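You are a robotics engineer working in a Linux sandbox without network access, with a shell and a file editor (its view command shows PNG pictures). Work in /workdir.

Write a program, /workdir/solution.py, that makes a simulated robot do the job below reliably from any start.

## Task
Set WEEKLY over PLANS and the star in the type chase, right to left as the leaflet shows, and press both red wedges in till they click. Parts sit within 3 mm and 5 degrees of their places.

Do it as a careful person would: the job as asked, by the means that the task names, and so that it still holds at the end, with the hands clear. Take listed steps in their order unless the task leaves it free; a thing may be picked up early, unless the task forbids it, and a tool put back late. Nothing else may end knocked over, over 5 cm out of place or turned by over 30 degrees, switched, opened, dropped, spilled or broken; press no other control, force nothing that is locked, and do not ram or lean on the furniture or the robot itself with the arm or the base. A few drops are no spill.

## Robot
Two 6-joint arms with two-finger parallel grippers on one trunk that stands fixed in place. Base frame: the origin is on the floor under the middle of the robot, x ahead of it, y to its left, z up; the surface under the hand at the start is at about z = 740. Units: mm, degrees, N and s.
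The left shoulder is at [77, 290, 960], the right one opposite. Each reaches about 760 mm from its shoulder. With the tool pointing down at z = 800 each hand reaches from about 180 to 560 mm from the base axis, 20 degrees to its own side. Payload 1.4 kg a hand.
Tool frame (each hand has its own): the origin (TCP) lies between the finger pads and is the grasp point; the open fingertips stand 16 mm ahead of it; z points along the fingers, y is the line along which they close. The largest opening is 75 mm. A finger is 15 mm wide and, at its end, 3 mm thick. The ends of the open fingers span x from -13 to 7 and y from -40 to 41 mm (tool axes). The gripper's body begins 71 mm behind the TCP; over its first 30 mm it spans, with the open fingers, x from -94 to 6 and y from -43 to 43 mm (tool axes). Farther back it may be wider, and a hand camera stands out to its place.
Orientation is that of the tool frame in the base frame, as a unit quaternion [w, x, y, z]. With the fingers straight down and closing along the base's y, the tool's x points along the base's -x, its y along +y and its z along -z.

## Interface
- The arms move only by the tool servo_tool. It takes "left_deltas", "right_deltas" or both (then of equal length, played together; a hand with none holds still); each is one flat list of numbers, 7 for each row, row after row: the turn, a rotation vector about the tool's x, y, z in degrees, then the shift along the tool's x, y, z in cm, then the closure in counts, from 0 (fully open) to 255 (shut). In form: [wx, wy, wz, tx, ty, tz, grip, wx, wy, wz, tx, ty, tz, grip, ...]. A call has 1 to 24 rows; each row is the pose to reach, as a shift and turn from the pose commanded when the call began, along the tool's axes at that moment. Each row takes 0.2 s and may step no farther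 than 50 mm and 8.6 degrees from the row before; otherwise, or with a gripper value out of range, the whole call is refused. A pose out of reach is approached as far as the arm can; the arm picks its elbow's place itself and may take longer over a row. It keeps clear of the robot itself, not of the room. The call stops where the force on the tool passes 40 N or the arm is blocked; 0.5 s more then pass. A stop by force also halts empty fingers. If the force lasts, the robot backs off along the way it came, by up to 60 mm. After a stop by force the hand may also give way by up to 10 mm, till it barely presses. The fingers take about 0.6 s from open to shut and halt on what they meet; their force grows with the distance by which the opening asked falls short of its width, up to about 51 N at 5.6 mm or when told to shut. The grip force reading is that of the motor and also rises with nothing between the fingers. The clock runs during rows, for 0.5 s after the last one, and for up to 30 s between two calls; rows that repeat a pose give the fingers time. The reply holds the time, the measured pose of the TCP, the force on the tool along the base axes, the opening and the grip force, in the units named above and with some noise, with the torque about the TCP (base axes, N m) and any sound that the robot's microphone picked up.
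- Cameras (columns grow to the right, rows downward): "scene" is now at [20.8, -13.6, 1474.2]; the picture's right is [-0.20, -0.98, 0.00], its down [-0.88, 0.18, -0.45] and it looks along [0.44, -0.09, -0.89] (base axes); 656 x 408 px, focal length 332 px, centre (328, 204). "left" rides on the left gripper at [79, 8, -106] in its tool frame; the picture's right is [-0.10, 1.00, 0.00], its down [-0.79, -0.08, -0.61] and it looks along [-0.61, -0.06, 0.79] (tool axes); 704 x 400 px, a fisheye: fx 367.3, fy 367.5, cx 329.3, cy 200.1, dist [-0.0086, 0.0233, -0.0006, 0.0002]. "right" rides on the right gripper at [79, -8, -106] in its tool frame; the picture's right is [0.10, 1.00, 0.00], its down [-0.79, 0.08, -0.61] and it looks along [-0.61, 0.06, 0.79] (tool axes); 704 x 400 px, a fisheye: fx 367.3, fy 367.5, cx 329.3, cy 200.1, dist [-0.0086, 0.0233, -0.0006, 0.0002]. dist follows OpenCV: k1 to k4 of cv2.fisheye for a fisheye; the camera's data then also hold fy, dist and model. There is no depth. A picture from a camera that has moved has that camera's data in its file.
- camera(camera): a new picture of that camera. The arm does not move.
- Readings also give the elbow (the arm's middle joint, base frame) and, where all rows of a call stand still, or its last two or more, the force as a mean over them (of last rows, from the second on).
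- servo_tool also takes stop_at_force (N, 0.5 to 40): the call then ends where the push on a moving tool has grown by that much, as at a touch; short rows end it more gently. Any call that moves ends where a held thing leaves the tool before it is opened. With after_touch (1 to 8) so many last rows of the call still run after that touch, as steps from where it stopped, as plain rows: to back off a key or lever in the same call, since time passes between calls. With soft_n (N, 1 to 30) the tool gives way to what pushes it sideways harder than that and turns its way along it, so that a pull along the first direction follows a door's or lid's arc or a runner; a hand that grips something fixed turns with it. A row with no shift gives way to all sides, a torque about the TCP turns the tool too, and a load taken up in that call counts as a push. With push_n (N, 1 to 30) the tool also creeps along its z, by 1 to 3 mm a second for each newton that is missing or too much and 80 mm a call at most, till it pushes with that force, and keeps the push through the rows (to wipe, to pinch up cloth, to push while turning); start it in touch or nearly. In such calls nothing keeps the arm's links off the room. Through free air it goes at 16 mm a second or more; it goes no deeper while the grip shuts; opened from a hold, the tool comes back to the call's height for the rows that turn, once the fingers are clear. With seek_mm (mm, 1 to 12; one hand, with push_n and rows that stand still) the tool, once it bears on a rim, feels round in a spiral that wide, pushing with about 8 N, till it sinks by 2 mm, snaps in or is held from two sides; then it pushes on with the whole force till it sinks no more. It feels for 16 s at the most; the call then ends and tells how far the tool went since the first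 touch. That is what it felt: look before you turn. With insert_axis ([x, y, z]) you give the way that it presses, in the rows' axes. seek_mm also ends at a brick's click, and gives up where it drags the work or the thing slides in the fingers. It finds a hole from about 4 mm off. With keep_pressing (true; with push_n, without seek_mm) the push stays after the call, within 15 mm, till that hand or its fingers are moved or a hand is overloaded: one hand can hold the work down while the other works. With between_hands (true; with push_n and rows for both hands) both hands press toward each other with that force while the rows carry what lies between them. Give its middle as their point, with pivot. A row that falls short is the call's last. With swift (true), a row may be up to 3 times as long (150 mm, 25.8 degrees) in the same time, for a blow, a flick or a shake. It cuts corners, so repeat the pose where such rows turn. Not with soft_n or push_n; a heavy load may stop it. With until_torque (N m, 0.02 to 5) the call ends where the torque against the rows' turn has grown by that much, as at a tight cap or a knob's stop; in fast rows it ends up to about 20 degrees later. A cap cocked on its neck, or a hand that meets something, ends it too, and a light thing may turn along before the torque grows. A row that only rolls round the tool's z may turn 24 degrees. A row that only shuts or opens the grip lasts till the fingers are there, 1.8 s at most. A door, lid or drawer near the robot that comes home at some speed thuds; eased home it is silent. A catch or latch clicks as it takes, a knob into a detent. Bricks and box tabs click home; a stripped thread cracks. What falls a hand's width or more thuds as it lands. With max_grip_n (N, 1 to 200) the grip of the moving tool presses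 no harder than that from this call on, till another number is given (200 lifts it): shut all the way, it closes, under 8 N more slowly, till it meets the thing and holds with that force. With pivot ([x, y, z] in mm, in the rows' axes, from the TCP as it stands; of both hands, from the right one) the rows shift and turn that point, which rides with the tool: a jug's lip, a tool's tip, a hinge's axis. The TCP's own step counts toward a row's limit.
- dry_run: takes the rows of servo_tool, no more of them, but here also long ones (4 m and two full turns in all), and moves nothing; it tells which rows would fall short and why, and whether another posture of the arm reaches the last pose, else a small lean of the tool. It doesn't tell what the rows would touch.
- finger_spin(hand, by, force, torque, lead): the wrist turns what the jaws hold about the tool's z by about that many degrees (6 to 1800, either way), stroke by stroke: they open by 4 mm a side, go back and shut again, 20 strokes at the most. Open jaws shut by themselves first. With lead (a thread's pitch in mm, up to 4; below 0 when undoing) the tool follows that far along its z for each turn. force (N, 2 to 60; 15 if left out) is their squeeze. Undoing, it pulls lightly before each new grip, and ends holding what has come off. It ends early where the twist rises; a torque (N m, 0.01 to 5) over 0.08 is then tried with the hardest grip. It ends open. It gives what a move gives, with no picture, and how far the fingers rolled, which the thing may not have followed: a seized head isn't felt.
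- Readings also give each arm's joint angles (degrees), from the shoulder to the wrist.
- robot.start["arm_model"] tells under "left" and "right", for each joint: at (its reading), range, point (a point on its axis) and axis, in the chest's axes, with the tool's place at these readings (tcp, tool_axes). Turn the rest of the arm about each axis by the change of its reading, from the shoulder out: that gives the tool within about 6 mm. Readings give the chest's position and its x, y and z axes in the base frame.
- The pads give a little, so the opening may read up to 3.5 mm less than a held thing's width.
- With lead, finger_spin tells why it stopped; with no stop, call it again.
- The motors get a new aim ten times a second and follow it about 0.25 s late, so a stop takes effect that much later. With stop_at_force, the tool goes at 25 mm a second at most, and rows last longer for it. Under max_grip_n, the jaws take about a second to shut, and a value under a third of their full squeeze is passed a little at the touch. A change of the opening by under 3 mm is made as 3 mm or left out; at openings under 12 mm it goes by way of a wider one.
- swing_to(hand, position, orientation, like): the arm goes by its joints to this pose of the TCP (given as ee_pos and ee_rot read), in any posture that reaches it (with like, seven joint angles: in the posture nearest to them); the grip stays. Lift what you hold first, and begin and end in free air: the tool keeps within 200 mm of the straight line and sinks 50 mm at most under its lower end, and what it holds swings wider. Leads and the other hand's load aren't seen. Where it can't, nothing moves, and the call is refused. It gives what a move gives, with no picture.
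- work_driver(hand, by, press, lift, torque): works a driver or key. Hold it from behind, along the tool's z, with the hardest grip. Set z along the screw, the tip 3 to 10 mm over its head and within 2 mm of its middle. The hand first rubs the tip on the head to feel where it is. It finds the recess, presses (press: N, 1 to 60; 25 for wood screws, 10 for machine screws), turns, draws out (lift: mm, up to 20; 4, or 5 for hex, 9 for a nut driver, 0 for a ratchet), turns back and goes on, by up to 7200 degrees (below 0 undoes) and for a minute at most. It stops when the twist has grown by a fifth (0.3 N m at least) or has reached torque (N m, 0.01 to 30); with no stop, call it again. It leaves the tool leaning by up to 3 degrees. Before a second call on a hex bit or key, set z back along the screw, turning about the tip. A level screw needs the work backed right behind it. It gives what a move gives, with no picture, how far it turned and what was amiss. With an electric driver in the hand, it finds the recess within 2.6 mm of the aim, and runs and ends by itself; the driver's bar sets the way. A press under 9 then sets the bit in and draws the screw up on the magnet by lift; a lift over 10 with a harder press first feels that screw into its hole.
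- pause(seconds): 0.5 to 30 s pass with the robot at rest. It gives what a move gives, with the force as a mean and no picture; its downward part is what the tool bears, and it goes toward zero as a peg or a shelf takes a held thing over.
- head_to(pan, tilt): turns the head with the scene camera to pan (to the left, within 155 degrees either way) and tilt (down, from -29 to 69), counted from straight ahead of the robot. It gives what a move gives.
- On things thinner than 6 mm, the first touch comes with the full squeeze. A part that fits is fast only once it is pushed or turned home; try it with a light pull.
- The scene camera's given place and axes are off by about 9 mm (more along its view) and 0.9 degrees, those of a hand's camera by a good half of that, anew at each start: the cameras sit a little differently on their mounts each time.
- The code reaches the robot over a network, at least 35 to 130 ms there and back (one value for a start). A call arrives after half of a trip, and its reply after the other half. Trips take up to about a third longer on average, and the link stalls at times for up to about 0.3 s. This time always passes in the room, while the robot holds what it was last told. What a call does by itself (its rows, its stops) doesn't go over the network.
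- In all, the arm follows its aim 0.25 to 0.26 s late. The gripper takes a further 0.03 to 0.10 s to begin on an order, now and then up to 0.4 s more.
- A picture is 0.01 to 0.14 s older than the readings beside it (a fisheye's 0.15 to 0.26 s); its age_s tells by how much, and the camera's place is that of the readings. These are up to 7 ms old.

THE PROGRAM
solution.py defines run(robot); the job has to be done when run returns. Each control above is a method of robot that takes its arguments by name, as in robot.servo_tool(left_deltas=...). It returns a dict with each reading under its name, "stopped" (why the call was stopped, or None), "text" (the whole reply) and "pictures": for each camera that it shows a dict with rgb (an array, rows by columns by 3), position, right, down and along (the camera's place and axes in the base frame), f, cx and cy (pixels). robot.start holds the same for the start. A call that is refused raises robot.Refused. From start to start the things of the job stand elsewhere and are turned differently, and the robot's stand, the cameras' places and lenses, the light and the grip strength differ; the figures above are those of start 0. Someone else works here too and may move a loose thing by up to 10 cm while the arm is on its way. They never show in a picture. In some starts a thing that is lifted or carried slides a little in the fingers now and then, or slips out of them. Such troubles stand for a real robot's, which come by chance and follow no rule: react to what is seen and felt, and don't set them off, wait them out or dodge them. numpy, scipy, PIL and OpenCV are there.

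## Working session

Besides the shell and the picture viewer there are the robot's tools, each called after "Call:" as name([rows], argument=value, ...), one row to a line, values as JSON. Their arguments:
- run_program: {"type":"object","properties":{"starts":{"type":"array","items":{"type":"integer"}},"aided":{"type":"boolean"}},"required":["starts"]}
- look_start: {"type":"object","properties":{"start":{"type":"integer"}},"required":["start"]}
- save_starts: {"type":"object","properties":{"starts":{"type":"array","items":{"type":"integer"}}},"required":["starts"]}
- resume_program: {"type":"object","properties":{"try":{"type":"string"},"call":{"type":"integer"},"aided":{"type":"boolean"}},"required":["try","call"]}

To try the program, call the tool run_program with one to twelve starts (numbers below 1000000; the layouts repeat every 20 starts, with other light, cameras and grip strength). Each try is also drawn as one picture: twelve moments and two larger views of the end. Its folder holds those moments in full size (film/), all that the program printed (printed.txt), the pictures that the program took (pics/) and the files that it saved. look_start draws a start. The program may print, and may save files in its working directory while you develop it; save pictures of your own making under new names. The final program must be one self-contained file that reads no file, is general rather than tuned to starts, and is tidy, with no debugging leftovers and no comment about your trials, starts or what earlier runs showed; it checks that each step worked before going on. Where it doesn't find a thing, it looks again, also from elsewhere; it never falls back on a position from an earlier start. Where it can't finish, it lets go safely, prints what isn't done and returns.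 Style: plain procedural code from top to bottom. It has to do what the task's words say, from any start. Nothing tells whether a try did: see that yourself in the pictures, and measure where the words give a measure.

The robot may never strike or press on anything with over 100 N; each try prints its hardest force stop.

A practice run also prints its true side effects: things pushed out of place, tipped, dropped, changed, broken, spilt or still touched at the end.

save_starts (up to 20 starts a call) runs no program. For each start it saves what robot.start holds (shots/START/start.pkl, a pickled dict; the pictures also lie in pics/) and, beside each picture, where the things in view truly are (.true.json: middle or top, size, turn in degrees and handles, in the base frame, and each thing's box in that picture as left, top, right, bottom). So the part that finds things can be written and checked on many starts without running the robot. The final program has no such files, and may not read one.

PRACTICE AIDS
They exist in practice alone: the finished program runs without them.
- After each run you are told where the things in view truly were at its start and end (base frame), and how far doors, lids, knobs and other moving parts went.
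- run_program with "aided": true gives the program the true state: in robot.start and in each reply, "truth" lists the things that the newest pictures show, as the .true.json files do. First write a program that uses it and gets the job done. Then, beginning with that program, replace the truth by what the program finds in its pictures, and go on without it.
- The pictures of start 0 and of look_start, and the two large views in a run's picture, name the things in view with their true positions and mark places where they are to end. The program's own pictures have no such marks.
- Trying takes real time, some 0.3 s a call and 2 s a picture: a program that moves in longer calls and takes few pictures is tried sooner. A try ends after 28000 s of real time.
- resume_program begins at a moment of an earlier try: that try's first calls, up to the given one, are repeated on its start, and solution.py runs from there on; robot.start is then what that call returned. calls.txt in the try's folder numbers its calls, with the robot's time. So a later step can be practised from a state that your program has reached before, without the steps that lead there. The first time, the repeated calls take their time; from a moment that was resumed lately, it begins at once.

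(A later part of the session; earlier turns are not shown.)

```bash
cd /workdir; ls; wc -l src/*; cat src/p1.py
```

```text
dev
pics
runs
shots
solution.py
src
start0
v
   40 src/dbg.py
    1 src/mk.sh
  277 src/p1.py
  320 src/p2.py
  196 src/p3.py
  285 src/p4.py
  157 src/p5.py
  318 src/p6.py
   69 src/x1.py
   30 src/x2.py
 1693 total
"""Sets WEEKLY over PLANS and the star in the type chase and locks both lines with the red wedges.

Lengths are in mm and angles in degrees; a pose is a 4 x 4 matrix. The arms' readings are some degrees off, so
each arm is first calibrated against the chase, and every grip and every setting is aimed from a fresh picture.
"""
import itertools
from types import SimpleNamespace

import cv2
import numpy as np
from numpy.linalg import inv, norm
from scipy.ndimage import median_filter, minimum_filter1d
from scipy.optimize import least_squares
from scipy.spatial.transform import Rotation

S = SimpleNamespace()  # the robot and all that is known about the room; filled in by start_up


# ---------------------------------------------------------------- poses

def shift(x, y, z):
    m = np.eye(4)
    m[:3, 3] = x, y, z
    return m


def turn(axis, degrees):
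    c, s = np.cos(np.radians(degrees)), np.sin(np.radians(degrees))
    i, j = (axis + 1) % 3, (axis + 2) % 3
    m = np.eye(4)
    m[i, i], m[i, j], m[j, i], m[j, j] = c, -s, s, c
    return m


def pose(v):
    """The pose given by a rotation vector and a shift."""
    m = shift(*v[3:6])
    m[:3, :3] = cv2.Rodrigues(np.radians(v[:3]).astype(float))[0]
    return m


def twist(m):
    """The rotation vector and the shift of a pose."""
    return np.r_[Rotation.from_matrix(m[:3, :3]).as_rotvec(degrees=True), m[:3, 3]]


def place(m, points):
    return np.asarray(points, float) @ m[:3, :3].T + m[:3, 3]


def raised(m, height):
    return shift(0, 0, height) @ m


def apart(a, b):
    """The level distance between two poses."""
    return norm(a[:2, 3] - b[:2, 3])


def unit(v):
    return v / (norm(v, axis=-1, keepdims=True) + 1e-9)


# ---------------------------------------------------------------- the arms' geometry

SIDE = {'left': 1, 'right': -1}
DOWN = np.diag([-1., 1, -1, 1])
JOINT_LOW = np.array([-100, -50, -62, -170, -60, -113])
JOINT_HIGH = np.array([100, 100, 78, -10, 60, 113])
PLAY = np.array([-.38, -.08, 0, -.1, -.15, -.1])  # a link trails its motor by this share of the motor's own lag
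# Balls that cover the hand (tool x, y, z, radius) and the box that covers the robot's own front.
HAND_BALLS = np.array([[0, 0, 0, 44], [79, 0, -106, 5], [-60, 0, -85, 62], [-44, 0, -166, 87],
                       [0, 40, -70, 37], [0, -40, -70, 37]])
BODY_LOW, BODY_HIGH = np.array([-200, -429, 789]), np.array([142, 429, 934])
HAND_CORNERS = np.array([(0, 0, 16)] + [corner for y in (-1, 1) for corner in (
    (-94, 43 * y, -71), (6, 50 * y, -65), (-94, 43 * y, -200), (104, 22 * y, -88))])


def shoulder(hand):
    return shift(60, 300 * SIDE[hand], 960)


def forward(hand, q):
    """The tool's pose as it is read at the joint angles q."""
    return (shoulder(hand) @ turn(2, q[0]) @ shift(20, 0, 0) @ turn(1, q[1]) @ shift(0, 0, 264) @ turn(1, q[2])
            @ shift(245, 0, 60) @ turn(1, q[3]) @ shift(0, 0, -74) @ turn(0, q[4]) @ turn(2, q[5])
            @ shift(-44, 0, -166.3) @ DOWN)


def inverse(hand, m):
    """The joint angles at which the tool is read at pose m; beyond reach the arm is stretched toward it."""
    wrist = inv(shoulder(hand)) @ m @ DOWN @ shift(44, 0, 166.3)
    swing = np.degrees(np.arctan2(wrist[1, 3], wrist[0, 3]))
    w = turn(2, -swing) @ wrist
    pitch = np.arctan2(w[0, 2], w[2, 2])
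    out, up = w[0, 3] - 20 + 74 * np.sin(pitch), w[2, 3] + 74 * np.cos(pitch)
    forearm = np.hypot(245, 60)
    bend = np.arccos(np.clip((out ** 2 + up ** 2 - 264 ** 2 - forearm ** 2) / (2 * 264 * forearm), -1, 1))
    lift = np.arctan2(out, up) - np.arctan2(forearm * np.sin(bend), 264 + forearm * np.cos(bend))
    elbow = bend - np.arctan2(245, 60)
    return np.r_[swing, np.degrees([lift, elbow, pitch - lift - elbow, np.arcsin(np.clip(-w[1, 2], -1, 1)),
                                    np.arctan2(w[1, 0], w[1, 1])])]


def base_error(hand, error):
    return shoulder(hand) @ pose(error[6:12]) @ inv(shoulder(hand))


def true_tool(hand, q, error):
    """Where the tool truly is, given the joints' offsets and the error of the arm's base."""
    return base_error(hand, error) @ forward(hand, q + error[:6])


def joints_for(hand, m):
    """The readings at which the tool is truly at pose m."""
    arm = S.arms[hand]
    return inverse(hand, arm.base_inverse @ m) - arm.error[:6]


def strain(hand, m):
    """How awkward a pose of the tool is: 0 is easy, infinite is out of reach or too near the robot or the table."""
    q = joints_for(hand, m)
    spare = np.minimum(q - JOINT_LOW, JOINT_HIGH - q)
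    if spare.min() < 0:
        return np.inf
    corners = place(m, HAND_CORNERS)
    balls = place(forward(hand, q), HAND_BALLS[:, :3])
    room = (norm(balls - np.clip(balls, BODY_LOW, BODY_HIGH), axis=1) - HAND_BALLS[:, 3]).min()
    if room < 7 or corners[1:, 2].min() < TABLE + 16:
        return np.inf
    too_far = (corners[:, 0] - np.interp(corners[:, 1], MAP_Y, S.back) - LEAFLET_LEAN * (corners[:, 2] - TABLE)).max()
    return ((np.maximum(0, 1 - spare / [10, 10, 25, 8, 10, 8]) ** 2).sum() * 3 + max(0, 1 - room / 25) * 3
            + max(0, TABLE + 45 - corners[1:, 2].min()) / 12 + max(0, too_far + 12) ** 2 / 50)


# ---------------------------------------------------------------- moving the arms

FRICTION = np.array([.34, 1.4, .8, .72, .72, .72])  # how far a joint trails its command
SAG = np.array([0, -.15, -.2, 0, 0, 0])


def read_pose(reply, hand):
    w, x, y, z = reply[hand + '_ee_rot']
    m = shift(*reply[hand + '_ee_pos'])
    m[:3, :3] = Rotation.from_quat([x, y, z, w]).as_matrix()
    return m


def take_readings(reply):
    for hand, arm in S.arms.items():
        arm.q = inverse(hand, read_pose(reply, hand))
        arm.width = reply[hand + '_width']
    S.reply = reply


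def link_angles(hand):
    arm = S.arms[hand]
    return arm.q + PLAY * np.clip(arm.aim - arm.q, -1, 1)


def tool(hand):
    return true_tool(hand, link_angles(hand), S.arms[hand].error)


def send(hand, aims, **options):
    """Commands the joint angles one after the other, in as many rows and calls as they need."""
    arm = S.arms[hand]
    steps = []
    for a, b in zip([arm.aim] + aims, aims):
        step = twist(inv(forward(hand, a)) @ forward(hand, b))
        count = 1 + int(max(norm(step[:3]) / 8.2, norm(step[3:]) / 47))
        steps += [a + (b - a) * (i + 1) / count for i in range(count)]
    for first in range(0, len(steps), 20):
        origin, rows = inv(forward(hand, arm.aim)), []
        for aim in steps[first:first + 20]:
            v = twist(origin @ forward(hand, aim))
            rows += [*v[:3].tolist(), *(v[3:] / 10).tolist(), arm.grip]
        reply = S.robot.servo_tool(**{hand + '_deltas': rows}, **options)
        take_readings(reply)
        arm.aim, arm.still = aim, len(steps) > 2 and np.allclose(steps[-3], aim)
        if reply['stopped'] or any('out of reach' in key for key in reply):
            arm.aim, arm.lost, arm.stopped_at = arm.q, True, tool(hand)
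            return False
    return True


def drive(hand, path, hold=2, start=None):
    """Takes the joints along a path; each command leads its joint by what friction holds it back."""
    arm = S.arms[hand]
    last = link_angles(hand) if start is None else start
    lead, aims = np.clip(arm.aim - SAG - arm.q, -FRICTION, FRICTION) * .5, []
    for q in path:
        moving = abs(q - last) > .04
        lead = np.where(moving, FRICTION * np.sign(q - last), lead)
        last = np.where(moving, q, last)
        aims.append(q - PLAY * np.clip(lead, -1, 1) + lead + SAG)
    return send(hand, aims + aims[-1:] * hold)


def glide(hand, goals, step=10., hold=2, start=None):
    """Moves the tool in straight lines through the goals, by about step mm a row."""
    last, path = tool(hand) if start is None else start, []
    for goal in goals:
        v = twist(inv(last) @ goal)
        count = 1 + int(max(norm(v[:3]) / 4, norm(v[3:]) / step))
        path += [joints_for(hand, last @ pose(v * (i + 1) / count)) for i in range(count)]
        last = goal
    return drive(hand, path, hold, None if start is None else joints_for(hand, start))


def travel(hand, goal):
    """Takes the tool to a pose above the work by its joints, keeping it at its height and off the robot."""
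    arm = S.arms[hand]
    here = tool(hand)
    a, b = link_angles(hand), joints_for(hand, goal)
    count = 3 + int(max(abs(b - a).max() / 6, norm(goal[:3, 3] - here[:3, 3]) / 35))
    path = []
    for t in (1 - np.cos(np.linspace(0, np.pi, count + 1)[1:])) / 2:
        m = true_tool(hand, a + (b - a) * t, arm.error)
        m[2, 3] = here[2, 3] + (goal[2, 3] - here[2, 3]) * t
        for dx, dz in sorted(itertools.product(range(0, 90, 10), range(0, 50, 10)), key=sum):
            if t > .999 or strain(hand, shift(dx, 0, dz) @ m) < np.inf:
                m = shift(dx, 0, dz) @ m
                break
        path.append(joints_for(hand, m))
    drive(hand, path, hold=3)
    if arm.lost or abs(arm.aim - arm.q).max() > 3.2:
        find_command(hand)
        drive(hand, [link_angles(hand) + (b - link_angles(hand)) * t for t in (.3, .7, 1)], hold=3)


def find_command(hand):
    """After a stop the commanded pose is unknown; this sets it to where the tool is."""
    arm = S.arms[hand]
    here = read_pose(S.reply, hand)
    try:
        take_readings(S.robot.swing_to(hand=hand, position=S.reply[hand + '_ee_pos'],
                                       orientation=S.reply[hand + '_ee_rot'], like=S.reply[hand + '_joint angles']))
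        arm.aim, arm.lost = inverse(hand, here), False
    except S.robot.Refused:
        pass


def settle(hand, goal, within, tries=5):
    """Corrects the tool's pose till it is within the given errors: turn, then x, y and z of the tool."""
    arm = S.arms[hand]
    within = np.r_[2., 2., within]
    for _ in range(tries):
        miss = twist(inv(tool(hand)) @ goal)
        if (abs(miss) < within).all():
            return True
        q = link_angles(hand)
        back = inv(tool(hand))
        rates = np.stack([twist(back @ true_tool(hand, q + .1 * e, arm.error)) / .1 for e in np.eye(6)], 1)
        best = None
        for count in range(1, 7):
            for chosen in itertools.combinations(range(6), count):
                a = rates[:, chosen] / within[:, None]
                change = np.linalg.lstsq(a, miss / within, rcond=None)[0]
                cost = norm(a @ change - miss / within) ** 2 + .2 ** 2 * (a ** 2).sum()
                if best is None or cost < best[0]:
                    best = cost, chosen, change
        q[list(best[1])] += best[2]
        drive(hand, [q])
    return (abs(twist(inv(tool(hand)) @ goal)) < within).all()


def grip_count(width):
    return int(round(255 * (1 - width / 75)))


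def open_to(hand, width, rows=2):
    arm = S.arms[hand]
    arm.grip = grip_count(width)
    send(hand, [arm.aim] * rows)
```

```bash
cd /workdir; cat src/p2.py src/p3.py
```

```text
# ---------------------------------------------------------------- the things

TABLE, TRAY = 740, 746
CELL = 4  # of the map of the table, whose rows run along x
MAP_X, MAP_Y = np.arange(140, 741, CELL), np.arange(-600, 601, CELL)
LEAFLET_LEAN = .3
CHASE_HALF, CHASE_HEIGHT = (89.1, 52), 20  # its frame: the middle of its top, x against the arrow
CHANNEL_END, CHANNEL_MIDDLE, CHANNEL_HALF, CHANNEL_DEPTH = 75.05, 26.05, 12.35, 10
LINES = {1: 'WEEKLY', -1: 'PLANS*'}
WEDGE, BLANK = 'wedge', 'blank'  # a blank is a block whose face is not uppermost
WIDTH = {'W': 28.9, 'E': 19.6, 'K': 22., 'L': 17.8, 'Y': 21.5, 'P': 19.7, 'A': 23., 'N': 24.4, 'S': 18., '*': 26.6,
         'M': 27., 'R': 22., 'T': 21., WEDGE: 18., BLANK: 21.}
RELIEF = 2  # how far a letter's face stands above its wood
# The letters' faces as they are seen from above, that is mirrored; a bar parts an outline from its hole.
FACES = {
    'W': '-8.4,-10 -3.1,-10 0,4.5 3.1,-10 8.4,-10 13.2,10 8.8,10 5.6,-5 2.5,10 -2.5,10 -5.6,-5 -8.8,10 -13.2,10',
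    'E': '-8.1,-10 8.1,-10 8.1,10 -7.7,10 -7.7,6.4 3.8,6.4 3.8,2 -7,2 -7,-1.7 3.8,-1.7 3.8,-6.4 -8.1,-6.4',
    'K': '5.2,-10 9.6,-10 9.6,10 5.2,10 5.2,.9 -3.4,10 -9,10 -.4,1.5 -9.6,-10 -4.3,-10 3.2,-.8 5.2,-3',
    'L': '-7.5,-10 7.5,-10 7.5,10 3,10 3,-6.5 -7.5,-6.5',
    'Y': '-2.3,-10 2.3,-10 2.3,-1.8 9.4,10 4.6,10 0,2 -4.6,10 -9.4,10 -2.3,-1.8',
    'P': '4.1,-10 8.4,-10 8.4,10 -1.4,10 -5.1,9.3 -7.9,7.3 -8.5,3.7 -7.8,.1 -5.1,-2.4 -1.6,-3.2 4.1,-3.2 | '
         '4.1,6.5 4.1,.5 -1.3,.5 -3.4,1.5 -3.9,3.6 -3.2,5.6 -1.2,6.5',
    'A': '-10.1,-10 -5.6,-10 -3.9,-4.9 3.9,-4.9 5.6,-10 10.1,-10 2.7,10 -2.7,10 | -2.8,-1.6 0,6.9 2.8,-1.6',
    'N': '-10.5,-10 -4.3,-10 5.8,4.7 5.8,-10 10.5,-10 10.5,10 4.3,10 -5.8,-4.7 -5.8,10 -10.5,10',
    'S': '-3.7,4.3 -2.4,6.4 -.2,6.9 1.9,6.3 2.5,5 2.2,2.7 .3,2.4 -5.8,.4 -7.5,-1.8 -7.6,-5.2 -6.9,-8 -3.8,-10 '
         '-.2,-10.3 3.5,-9.8 6.6,-7.9 7.7,-4.7 4.2,-3.9 2.5,-6.4 -.2,-6.9 -2.8,-6.5 -3.7,-4.8 -3.3,-2.5 -1.1,-2.1 '
         '4.9,-.1 6.8,2.3 6.8,5.3 5.9,8.1 3.2,9.9 -.2,10.2 -3.9,9.9 -6.5,8.1 -7.3,5',
    '*': '0,10.4 -2.9,2.9 -11,2.5 -4.7,-2.5 -6.8,-10.4 0,-5.9 6.8,-10.4 4.7,-2.5 11,2.5 2.9,2.9',
    'M': '-11.9,-10 -7.5,-10 -7.5,6.6 -2,-10 2,-10 7.5,6.6 7.5,-10 11.9,-10 11.9,10 5.1,10 0,-4.4 -5.1,10 -11.9,10',
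    'R': '5,-10 9.4,-10 9.4,10 -2.1,10 -5.7,9.2 -8.1,7 -8.5,3.7 -7.6,.4 -4.5,-2 -9.4,-10 -4.4,-10 0,-2.6 5,-2.6 | '
         '5,6.6 5,1.1 -1.7,1.1 -3.5,2.2 -3.9,3.8 -3.4,5.5 -1.7,6.6',
    'T': '-2.3,-10 2.3,-10 2.3,6.5 8.9,6.5 8.9,10 -8.9,10 -8.9,6.5 -2.3,6.5'}
OUTLINES = {name: [np.array([point.split(',') for point in loop.split()], float) for loop in text.split('|')]
            for name, text in FACES.items()}
TAPER = np.array([2.9, .6, 7.6])  # of the wedge's foot: by how much it narrows along x and y, and its height
CORNERS = np.array(list(itertools.product((-1, 1), repeat=3)))
# The right hand's fingers as its camera sees them (tool axes, y from each finger's inner face).
FINGER_CHAINS = [
    (-1, [(2.7, -25.1, -67.3), (4.6, -23.8, -49.3), (5.5, -7.4, -11.8), (5.1, -2.6, 16.8), (3.6, .15, 17.5),
          (-10, .64, 12), (-41.6, -1.06, -24.5)]),
    (-1, [(5.8, 9.1, -63.7), (5.5, 31.6, -63.5)]),
    (-1, [(1.6, 35.9, -63), (2.6, 35.5, -71.4)]),
    (1, [(-43.9, 1.8, -27.2), (-8, -.14, 14), (4.3, .43, 16.5), (5.4, 3.1, 16), (5.6, 7.8, -11.7),
         (5.7, 25.3, -54), (5.4, 25.5, -67.1)])]


def half_size(name):
    """A part's frame is at its middle, with x along its line and z out of its face."""
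    return np.array([WIDTH[name] / 2, 12, 10.5 if name == WEDGE else 11.5])


def solid(name):
    """The corners of a part's wood, or of the wedge."""
    half = half_size(name)
    points = CORNERS * half
    if name != WEDGE:
        return np.minimum(points, half - [0, 0, RELIEF])
    foot = points[points[:, 2] < 0]
    return np.vstack([points[points[:, 2] > 0], foot + TAPER * [0, 0, 1], foot - np.sign(foot) * TAPER * [1, 1, 0]])


def slot(name, line, index):
    """The place of a part in the chase's frame."""
    before = sum(WIDTH[letter] for letter in LINES[line][:index])
    x = CHANNEL_END - before - WIDTH[name] / 2 if name != WEDGE else -before / 2
    return shift(x, line * CHANNEL_MIDDLE, half_size(name)[2] - CHANNEL_DEPTH)


# ---------------------------------------------------------------- pictures

def camera_pose(picture):
    m = shift(*picture['position'])
    m[:3, :3] = Rotation.from_matrix(np.c_[picture['right'], picture['down'], picture['along']]).as_matrix()
    return m


def make_view(picture, camera):
    rgb = picture['rgb'].astype(np.float32)
    return SimpleNamespace(lens=picture, rgb=rgb, camera=camera, hidden=np.zeros(rgb.shape[:2], np.uint8),
                           light=cv2.GaussianBlur(((rgb + 4) / 120) ** 2.2, (0, 0), .7))


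def look(hand):
    """A picture from a hand's camera, with the camera's true pose and the fingers marked as hiding things."""
    arm = S.arms[hand]
    if not arm.still:
        take_readings(S.robot.pause(seconds=.6))
        arm.still = True
    picture = S.robot.camera(camera=hand)['pictures'][hand]
    arm.q = inverse(hand, camera_pose(picture) @ inv(arm.given_mount))
    view = make_view(picture, tool(hand) @ arm.mount)
    view.hand, view.q, view.tool, view.width = hand, link_angles(hand), tool(hand), arm.width
    hide_fingers(view, 2 if arm.calibrated else 16)
    return view


def project(view, points):
    """The pixels of points given in the base frame."""
    lens = view.lens
    x, y, z = np.moveaxis(place(inv(view.camera), points), -1, 0)
    if 'dist' in lens:
        r = np.hypot(x, y) + 1e-9
        angle = np.arctan2(r, z)
        scale = angle * np.polyval([*lens['dist'][::-1], 1], angle ** 2) / r
    else:
        scale = 1 / np.maximum(z, 1)
    return np.stack([lens['f'] * x * scale + lens['cx'], lens.get('fy', lens['f']) * y * scale + lens['cy']], -1)


def finger_chains(hand, width):
    chains = [np.array(chain) + [0, side * width / 2, 0] for side, chain in FINGER_CHAINS]
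    return chains if hand == 'right' else [chain[::-1] * [1, -1, 1] for chain in chains]


def hide_fingers(view, margin):
    chains = finger_chains(view.hand, view.width)
    for chain in (chains[0], chains[3]):
        outline = project(view, place(view.tool, chain))
        outline = np.vstack([outline, [outline[-1, 0], 500], [outline[0, 0], 500]]).astype(np.int32)
        cv2.fillPoly(view.hidden, [outline], 1)
        cv2.polylines(view.hidden, [outline], True, 1, 2 * margin)
    view.hidden[315:] = 1
    view.room = cv2.distanceTransform(np.pad(1 - view.hidden[1:-1, 1:-1], 1), cv2.DIST_L2, 3)  # to the nearest of those


def hidden_by(view, parts):
    """The view's hidden pixels together with those of the given parts (name, pose)."""
    hidden = view.hidden.copy()
    for name, m in parts:
        pixels = project(view, place(m, CORNERS * (half_size(name) + 1.5)))
        cv2.fillConvexPoly(hidden, cv2.convexHull(pixels.astype(np.int32)), 1)
    return hidden


def flatten(view, frame, half_x, half_y, scale):
    """The picture of the frame's xy plane as seen square on, with x to the right and y downward."""
    xs, ys = (np.arange(-round(half * scale), round(half * scale) + 1) / scale for half in (half_x, half_y))
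    x, y = np.meshgrid(xs, ys)
    pixels = project(view, place(frame, np.stack([x, y, 0 * x], -1))).astype(np.float32)
    rgb = cv2.remap(view.rgb, pixels, None, cv2.INTER_LINEAR, borderMode=cv2.BORDER_REPLICATE)
    return rgb, cv2.remap(view.hidden, pixels, None, cv2.INTER_NEAREST, borderValue=1) == 0


# ---------------------------------------------------------------- fitting models to edges

BRIGHT, WARM, RED, ANY = np.full(3, 1 / 3), np.array([.6, .4, 0]), np.array([.8, -.5, -.3]), np.zeros(3)


def edges(a, b, colour, step):
    """Points on the edges from a to b, as rows of point, direction and the colour that is stronger to their left."""
    length = norm(b - a, axis=1)
    span = np.maximum(length - 1.5, 0)
    count = np.maximum(1, np.round(span / step)).astype(int)
    edge = np.repeat(np.arange(len(a)), count)
    share = (np.arange(len(edge)) - (np.cumsum(count) - count)[edge] + .5) / count[edge] - .5
    along = unit(b - a)[edge]
    return np.c_[(a + b)[edge] / 2 + along * (share * span[edge])[:, None], along, np.tile(colour, (len(edge), 1))]


def loop_edges(loop, z, eye):
    """The ends of a level outline's edges, and how far the eye lies to the right of each."""
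    a = np.c_[np.asarray(loop, float), np.full(len(loop), float(z))]
    b = np.roll(a, -1, 0)
    return a, b, np.cross(eye - a, unit(b - a))[:, 2]


def rectangle(x, y, half_x, half_y):
    return np.array([(-1, -1), (1, -1), (1, 1), (-1, 1)]) * [half_x, half_y] + [x, y]


ARROW = np.array([(24.1, 0), (36.3, -6.05), (36.3, -2), (66.3, -2), (66.3, 2), (36.3, 2), (36.3, 6.05)])
MARKS = [rectangle(-81.95, line * CHANNEL_MIDDLE, 5.15, 9.05) for line in LINES]


def chase_model(view, eye):
    a, b, facing = loop_edges(rectangle(0, 0, *CHASE_HALF), 0, eye)
    far, near, foot = facing < -3, facing > .14 * eye[2], np.array([0, 0, CHASE_HEIGHT])
    rows = [edges(a[far], b[far], ANY, 3), edges(a[near], b[near], BRIGHT, 3),
            edges(a[near] - foot, b[near] - foot, -WARM, 6), edges(*loop_edges(ARROW, 0, eye)[:2], WARM, 1.5)]
    for line, mark in zip(LINES, MARKS):
        rows.append(edges(*loop_edges(mark, 0, eye)[:2], RED, 1.5))
        for z, bevel, colour, step in (0, .3, BRIGHT, 3), (-CHANNEL_DEPTH, 0, -BRIGHT, 6):
            outline = rectangle(0, line * CHANNEL_MIDDLE, CHANNEL_END + bevel, CHANNEL_HALF + bevel)
            a, b, facing = loop_edges(outline[::-1], z, eye)
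            rows.append(edges(a[facing > .14 * eye[2]], b[facing > .14 * eye[2]], colour, step))
    return np.vstack(rows)


def silhouette(points, eye, colour, step=1.5):
    ahead = unit(points.mean(0) - eye)
    right = unit(np.cross(ahead, np.eye(3)[abs(ahead).argmin()]))
    rays = (points - eye) / ((points - eye) @ ahead)[:, None]
    flat = np.c_[rays @ right, rays @ np.cross(right, ahead)].astype(np.float32)
    a = points[cv2.convexHull(flat * 100, returnPoints=False).ravel()]
    return edges(a, np.roll(a, -1, 0), colour, step)


def part_model(name, up=(0, 0, 1)):
    """The edges of a part whose side with the normal up is uppermost."""
    points, top = solid(name), half_size(name)[2]
    axis = np.abs(up).argmax()
    up = np.eye(3)[axis] * np.sign(up[axis])
    roof = points[points @ up > (points @ up).max() - 4.5]
    across = np.roll(up, 1)
    roof = roof[np.arctan2((roof - roof.mean(0)) @ np.cross(up, across), (roof - roof.mean(0)) @ across).argsort()]

    def model(view, eye):
        rows = [silhouette(points, eye, ANY, 2.)]
        if name not in OUTLINES or up[2] < 1:
            a, b = roof, np.roll(roof, -1, 0)
            near = np.cross(eye - a, unit(b - a)) @ up > .2 * norm(eye)
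            rows.append(edges(a[near], b[near], BRIGHT, 1.5))
        for loop in OUTLINES.get(name, []) if eye[2] - top > .25 * norm(eye) else []:
            a, b, facing = loop_edges(loop, top, eye)
            wall = np.outer(facing > 0, [0, 0, RELIEF])
            rows.append(edges(a - wall, b - wall, -WARM, 1.2))
        return np.vstack(rows)
    return model


def find_edges(view, m, rows, reach, hidden):
    """Looks across each model point for its edge: pixel, normal, offset of the edge, weight, and whether in view."""
    points, colour = place(m, rows[:, :3]), rows[:, 6:]
    pixels = project(view, points)
    along = unit(project(view, place(m, rows[:, :3] + .2 * rows[:, 3:6])) - pixels)
    normal = np.c_[-along[:, 1], along[:, 0]]
    offsets = np.arange(-reach - 1.5, reach + 1.6, .5)
    grid = pixels[:, None] + offsets[:, None] * normal[:, None]
    profile = sum(cv2.remap(view.light, (grid + k * along[:, None]).astype(np.float32), None, cv2.INTER_LINEAR,
                            borderMode=cv2.BORDER_REPLICATE) for k in (-1, 0, 1)) / 3
    fall, offsets = profile[:, :-2] - profile[:, 2:], offsets[1:-1]
    grey = fall.mean(2)
    step = np.where(colour.any(1)[:, None], (fall * colour[:, None]).sum(2),
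                    np.hypot(grey, 1.5 * norm(fall - grey[..., None], axis=2)))
    strength = step * 2.5 / (cv2.blur(profile.mean(2), (9, 1))[:, 1:-1] + .01) ** .77
    peak = (step[:, 1:-1] >= step[:, :-2]) & (step[:, 1:-1] > step[:, 2:])
    merit = np.where(peak, strength[:, 1:-1], 0) * np.exp(-(offsets[1:-1] / reach) ** 2)
    i, k = np.arange(len(rows)), merit.argmax(1) + 1
    before, at, after = step[i, k - 1], step[i, k], step[i, k + 1]
    found = offsets[k] + np.clip(.25 * (before - after) / np.minimum(before - 2 * at + after, -1e-6), -.5, .5)
    size = np.array(hidden.shape[::-1])
    column, row = np.clip(np.round(pixels), 0, size - 1).astype(int).T
    seen = ((pixels > 4) & (pixels < size - 5)).all(1) & (hidden[row, column] == 0)
    weight = np.clip(strength[i, k] * np.where(colour.any(1), 3.3, 2.2) - .5, 0, 1) * seen
    return pixels, normal, found, weight * (merit.max(1) > 0), seen


def fit(views, guess, model, sigma, reaches=(5, 3, 2, 2), covers=()):
    """Moves a model from its guessed pose onto the edges in the views; sigma is how far off the guess may be.

    The result holds the pose, the share of the visible model that lies on edges, and how many points do.
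    """
    v, prior = np.zeros(6), np.diag(1 / np.square(np.array(sigma, float)))
    hidden = [hidden_by(view, covers) for view in views]
    for reach in reaches:
        m, parts = guess @ pose(v), []
        for view, mask in zip(views, hidden):
            rows = model(view, (inv(m) @ view.camera)[:3, 3])
            pixels, normal, found, weight, seen = find_edges(view, m, rows, reach, mask)
            rates = [((project(view, place(guess @ pose(v + .05 * e), rows[:, :3])) - pixels) * normal).sum(1) / .05
                     for e in np.eye(6)]
            parts.append((np.stack(rates, 1), found, weight, seen))
        rates, found, weight, seen = (np.concatenate(column) for column in zip(*parts))
        change = np.zeros(6)
        for k in range(8):
            trust = weight / (1 + ((found - rates @ change) / max(.6, reach * .6 * .7 ** k)) ** 2) ** 2
            weighted = rates.T * trust * 2
            change = np.linalg.solve(weighted @ rates + prior, weighted @ found - prior @ v)
        v = v + change
    return SimpleNamespace(pose=guess @ pose(v), share=trust.sum() / max(seen.sum(), 1), points=trust.sum(),
                           seen=seen.mean(), spread=np.sqrt(np.diag(inv(weighted @ rates + prior))))


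# ---------------------------------------------------------------- finding the chase

def drawn(polygons, frame, half, scale):
    """A square picture of level polygons, given in the frame, in the layout that flatten has."""
    size = 2 * round(half * scale) + 1
    image = np.zeros((size * 4, size * 4), np.uint8)
    loops = [place(frame, np.c_[p, np.zeros(len(p))])[:, :2] * scale * 4 + size * 2 - .5 for p in polygons]
    cv2.fillPoly(image, [np.round(p * 16).astype(np.int32) for p in loops], 255, shift=4)
    return cv2.resize(image, (size, size), interpolation=cv2.INTER_AREA).astype(np.float32) / 255


def colour_ratios(rgb):
    """How warm (red over blue) and how red (red over green) the pixels are, as logarithms."""
    level = np.log(rgb + 6)
    return level[..., 0] - level[..., 2], level[..., 0] - level[..., 1]


def chase_guesses(view, centre, radius, count=3):
    """The likeliest poses of the chase around a point: a grey frame on the warmer table, with two red marks."""
    scale, half = .25, 116
    frame = shift(centre[0], centre[1], TABLE + CHASE_HEIGHT)
    rgb, seen = flatten(view, frame, radius + half, radius + half, 2 * scale)
    warm, red = colour_ratios(cv2.GaussianBlur(rgb, (0, 0), 1)[::2, ::2])
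    seen, grey = seen[::2, ::2], warm + .3 * np.log(rgb[::2, ::2].mean(2) + 6)
    if seen.sum() < 500:
        return []
    low, high = np.percentile(grey[seen], [8, 75])
    grey = (np.clip((high + low - 2 * grey) / (high - low + .01), -1, 1) * seen).astype(np.float32)
    red = (np.clip((red - np.median(red[seen]) - .2) / .4, 0, 1) * seen).astype(np.float32)
    outline, found = rectangle(0, 0, *CHASE_HALF), []
    channels = [rectangle(0, line * CHANNEL_MIDDLE, CHANNEL_END, CHANNEL_HALF) for line in LINES]
    for yaw in range(0, 360, 5):
        m = turn(2, yaw)
        body, marks = drawn([outline] + channels + MARKS, m, half, scale), drawn(MARKS, m, half, scale)
        ring = drawn([rectangle(0, 0, 103, 66), rectangle(0, 0, 91, 54)], m, half, scale)
        score = (cv2.matchTemplate(grey, body / body.sum() - ring / ring.sum(), cv2.TM_CCORR)
                 + cv2.matchTemplate(red, marks / marks.sum(), cv2.TM_CCORR))
        _, best, _, at = cv2.minMaxLoc(score)
        x, y = (np.array(at) - (score.shape[0] - 1) / 2) / scale
        found.append((best, frame @ shift(x, y, 0) @ m))
    guesses = []
    for _, m in sorted(found, key=lambda f: -f[0]):
        if len(guesses) < count and all(apart(m, g) > 25 or m[:2, 0] @ g[:2, 0] < .95 for g in guesses):
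            guesses.append(m)
    return guesses


# ---------------------------------------------------------------- looking and calibrating

CLEAR = 815  # the TCP's height when it travels over the work
LOOSE_CHASE = (.3, .3, 10, 20, 20, 2)  # how far off the chase's guessed pose may be


def rise(hand, height=CLEAR):
    here = tool(hand)
    if here[2, 3] < height - 6:
        glide(hand, [raised(here, height - here[2, 3])], hold=0)


def go(hand, goal):
    """Goes up, over and to a pose, once the other hand is out of the way."""
    for other in SIDE:
        if other != hand:
            park(other)
    S.arms[hand].parked = False
    rise(hand)
    travel(hand, goal)


def park(hand):
    if not S.arms[hand].parked:
        rise(hand, CLEAR + 30)
        here = tool(hand)
        if here[2, 3] < 890:
            travel(hand, shift(340, 290 * SIDE[hand], 890) @ DOWN)
        travel(hand, shift(255, 490 * SIDE[hand], 930) @ turn(2, 40 * SIDE[hand]) @ DOWN)
        S.arms[hand].parked = True


def viewpoint(hand, target, distance, roll=0, lean=0, off_axis=20):
    """An easy pose, near the wished roll and lean, from which the camera sees the target above the fingers."""
    x, y = target[:2] - shoulder(hand)[:2, 3]
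    seen_at = S.arms[hand].mount[:3, 3] + distance * turn(1, -off_axis)[:3, 2]
    options = []
    for r, n in itertools.product(range(-105, 106, 15), (-36, -24, -12, 0, 12, 24)):
        m = shift(*target) @ turn(2, np.degrees(np.arctan2(y, x)) + r) @ DOWN @ turn(1, n) @ shift(*-seen_at)
        m[2, 3] = max(m[2, 3], CLEAR - 10)
        options.append((strain(hand, m) + abs(r - roll) / 25 + abs(n - lean) / 12, m))
    cost, m = min(options, key=lambda option: option[0])
    return m if cost < 15 else None


def set_parts():
    """The parts that have been set, with their poses."""
    return [(name, S.chase @ m) for name, m in S.set.values()]


def fit_chase(view, guess, sigma=LOOSE_CHASE, reaches=(7, 4, 3, 2), held=()):
    covers = [(name, guess @ m) for name, m in S.set.values()] + list(held)
    found = fit([view], guess, chase_model, sigma, reaches, covers)
    return found if found.share > .42 and found.points > 45 else None


def search_chase(view, centre, radius, sigma=LOOSE_CHASE, reaches=(7, 4, 3, 2)):
    fits = [fit_chase(view, guess, sigma, reaches) for guess in chase_guesses(view, centre, radius)]
    return max(filter(None, fits), key=lambda found: found.points, default=None)


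def level(m, z):
    """The pose set level at that height."""
    return shift(m[0, 3], m[1, 3], z) @ turn(2, np.degrees(np.arctan2(m[1, 0], m[0, 0])))


def overview():
    picture = S.robot.camera(camera='scene')['pictures']['scene']
    return make_view(picture, camera_pose(picture))


def spot_chase():
    """Finds the chase roughly with the head's camera, with both hands out of the way."""
    for hand in SIDE:
        park(hand)
    for pan, tilt in (0, 63), (20, 56), (-20, 56):
        S.robot.head_to(pan=pan, tilt=tilt)
        found = search_chase(overview(), (400, 0), 260, (1, 1, 5, 10, 10, 5), (3, 2, 2))
        if found:
            S.chase = level(found.pose, TABLE + CHASE_HEIGHT)
            return
    raise RuntimeError('the chase is not to be seen')


def calibrate_mount(hand, views):
    """Finds where the camera sits on the hand from the outline of the fingers."""
    arm = S.arms[hand]
    to_camera = inv(arm.given_mount)
    views = [SimpleNamespace(lens=v.lens, light=v.light, width=v.width, camera=np.eye(4), hidden=0 * v.hidden)
             for v in views]

    def model(view, _):
        chains = [place(to_camera, chain) for chain in finger_chains(hand, view.width)]
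        return edges(np.vstack([c[:-1] for c in chains]), np.vstack([c[1:] for c in chains]), BRIGHT, 2.5)

    rough = max((fit(views[:3], shift(x, y, 0), model, (.1, .1, .1, 5, 5, 7), (14, 8, 4, 3))
                 for x, y in itertools.product((-5, 0, 5), repeat=2)), key=lambda found: found.points)
    arm.mount = arm.given_mount @ inv(fit(views, rough.pose, model, (.3, .3, .3, 4, 4, 6), (3, 2, 2)).pose)


def solve_arm(hand, sightings):
    """Fits the arm's errors to sightings of the chase (joint angles, chase as the camera saw it).

    Returns the worst misfit, in mm.
    """
    arm = S.arms[hand]
    usual = np.r_[.15, .9, 0, 0, 0, 0, 0, -.95, 0, 0, 0, 0, np.zeros(9)]
    freedom = np.r_[.3, .5, .5, 4, 2.5, 3, .2, .4, .1, 30, 30, 30, [.25] * 3, [.7 if arm.calibrated else 5] * 3,
                    20, 50, 50]
    middle = np.array([0, 20, 5, -25, 0, 0.])  # about here the TCP is read where it truly is

    def chase(x):
        return S.chase @ turn(2, x[18]) @ shift(x[19], x[20], 0)

    def misfits(x):
        return np.array([twist(inv(chase(x)) @ true_tool(hand, q, x) @ arm.mount @ pose(x[12:18]) @ seen)
                         for q, seen in sightings]) / [.17, .17, .17, .5, .5, .5]

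    def residuals(x):
        drift = (true_tool(hand, middle, x) - forward(hand, middle))[:3, 3]
        return np.r_[misfits(x).ravel(), (x - usual) / freedom, drift / 3]

    x = least_squares(residuals, np.r_[arm.error, np.zeros(9)], x_scale=freedom, max_nfev=12).x
    worst = abs(misfits(x)).max() / 2
    arm.error, arm.base_inverse, S.chase = x[:12], inv(base_error(hand, x)), chase(x)
    if arm.calibrated:
        arm.mount = arm.mount @ pose(x[12:18])
    return worst


def table_colour(view, chase):
    """Samples of the table's colour from around the chase."""
    rgb, seen = flatten(view, raised(chase, -CHASE_HEIGHT), 125, 88, .25)
    seen[5:-5, 5:-5] = False
    return rgb[seen]


def calibrate(hand):
    """Looks at the chase from all round and works out where the hand and its camera truly are."""
    arm = S.arms[hand]
    for _ in range(3):
        views, sightings, colours, arm.calibrated, arm.mount = [], [], [], False, arm.given_mount
        for roll, lean, distance, width in ((0, 0, 280, 75), (-50, 12, 250, 75), (-100, -12, 220, 50),
                                            (-30, -24, 220, 75), (20, 12, 200, 50), (55, -24, 230, 75),
                                            (100, 0, 210, 75), (0, -12, 200, 34)):
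            goal = viewpoint(hand, S.chase[:3, 3], distance, roll * SIDE[hand], lean)
            if goal is None:
                continue
            arm.grip = grip_count(width)
            go(hand, goal)
            views.append(look(hand))
            found = search_chase(views[-1], S.chase[:2, 3], 130, (6, 6, 10, 20, 20, 20), (14, 10, 7, 4, 3, 2, 2))
            if found:
                sightings.append((views[-1].q, inv(views[-1].camera) @ found.pose))
                solve_arm(hand, sightings)
                colours.append(table_colour(views[-1], found.pose))
        if len(sightings) >= 4:
            calibrate_mount(hand, views)
            arm.calibrated, arm.table = True, np.median(np.vstack(colours), axis=0)
            worst = solve_arm(hand, sightings)
            arm.open_view = make_view(views[0].lens, tool(hand) @ arm.mount)
            arm.open_view.hand, arm.open_view.tool, arm.open_view.width = hand, tool(hand), 75
            hide_fingers(arm.open_view, 2)
            note('cal', hand, len(sightings), worst, arm.error, twist(inv(arm.given_mount) @ arm.mount), twist(S.chase))
            if worst < 3:
                return
        arm.error, arm.base_inverse = np.zeros(12), np.eye(4)
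        spot_chase()
    raise RuntimeError(f'the {hand} arm could not be calibrated against the chase')


def start_up(robot):
    S.robot, S.arms, S.set, S.parts = robot, {}, {}, []
    S.votes = np.zeros((len(MAP_Y), len(MAP_X), 3), int)
    S.back = S.paper = np.full(len(MAP_Y), 1e3)
    for hand in SIDE:
        here = read_pose(robot.start, hand)
        mount = inv(here) @ camera_pose(robot.start['pictures'][hand])
        S.arms[hand] = SimpleNamespace(aim=inverse(hand, here), grip=0, error=np.zeros(12), base_inverse=np.eye(4),
                                       given_mount=mount, mount=mount, calibrated=False, parked=False, lost=False,
                                       still=True, stopped_at=None)
    take_readings(robot.start)
    for hand in SIDE:
        find_command(hand)
    spot_chase()
    find_leaflet()
    calibrate('left')
    by_left = S.chase
    calibrate('right')
    if apart(by_left, S.chase) < 22 and by_left[:3, 0] @ S.chase[:3, 0] > .999:  # one frame for both arms
        arm = S.arms['right']
        arm.base_inverse = arm.base_inverse @ S.chase @ inv(by_left)
        arm.error[6:] = twist(inv(shoulder('right')) @ inv(arm.base_inverse) @ shoulder('right'))
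        S.chase = by_left
```

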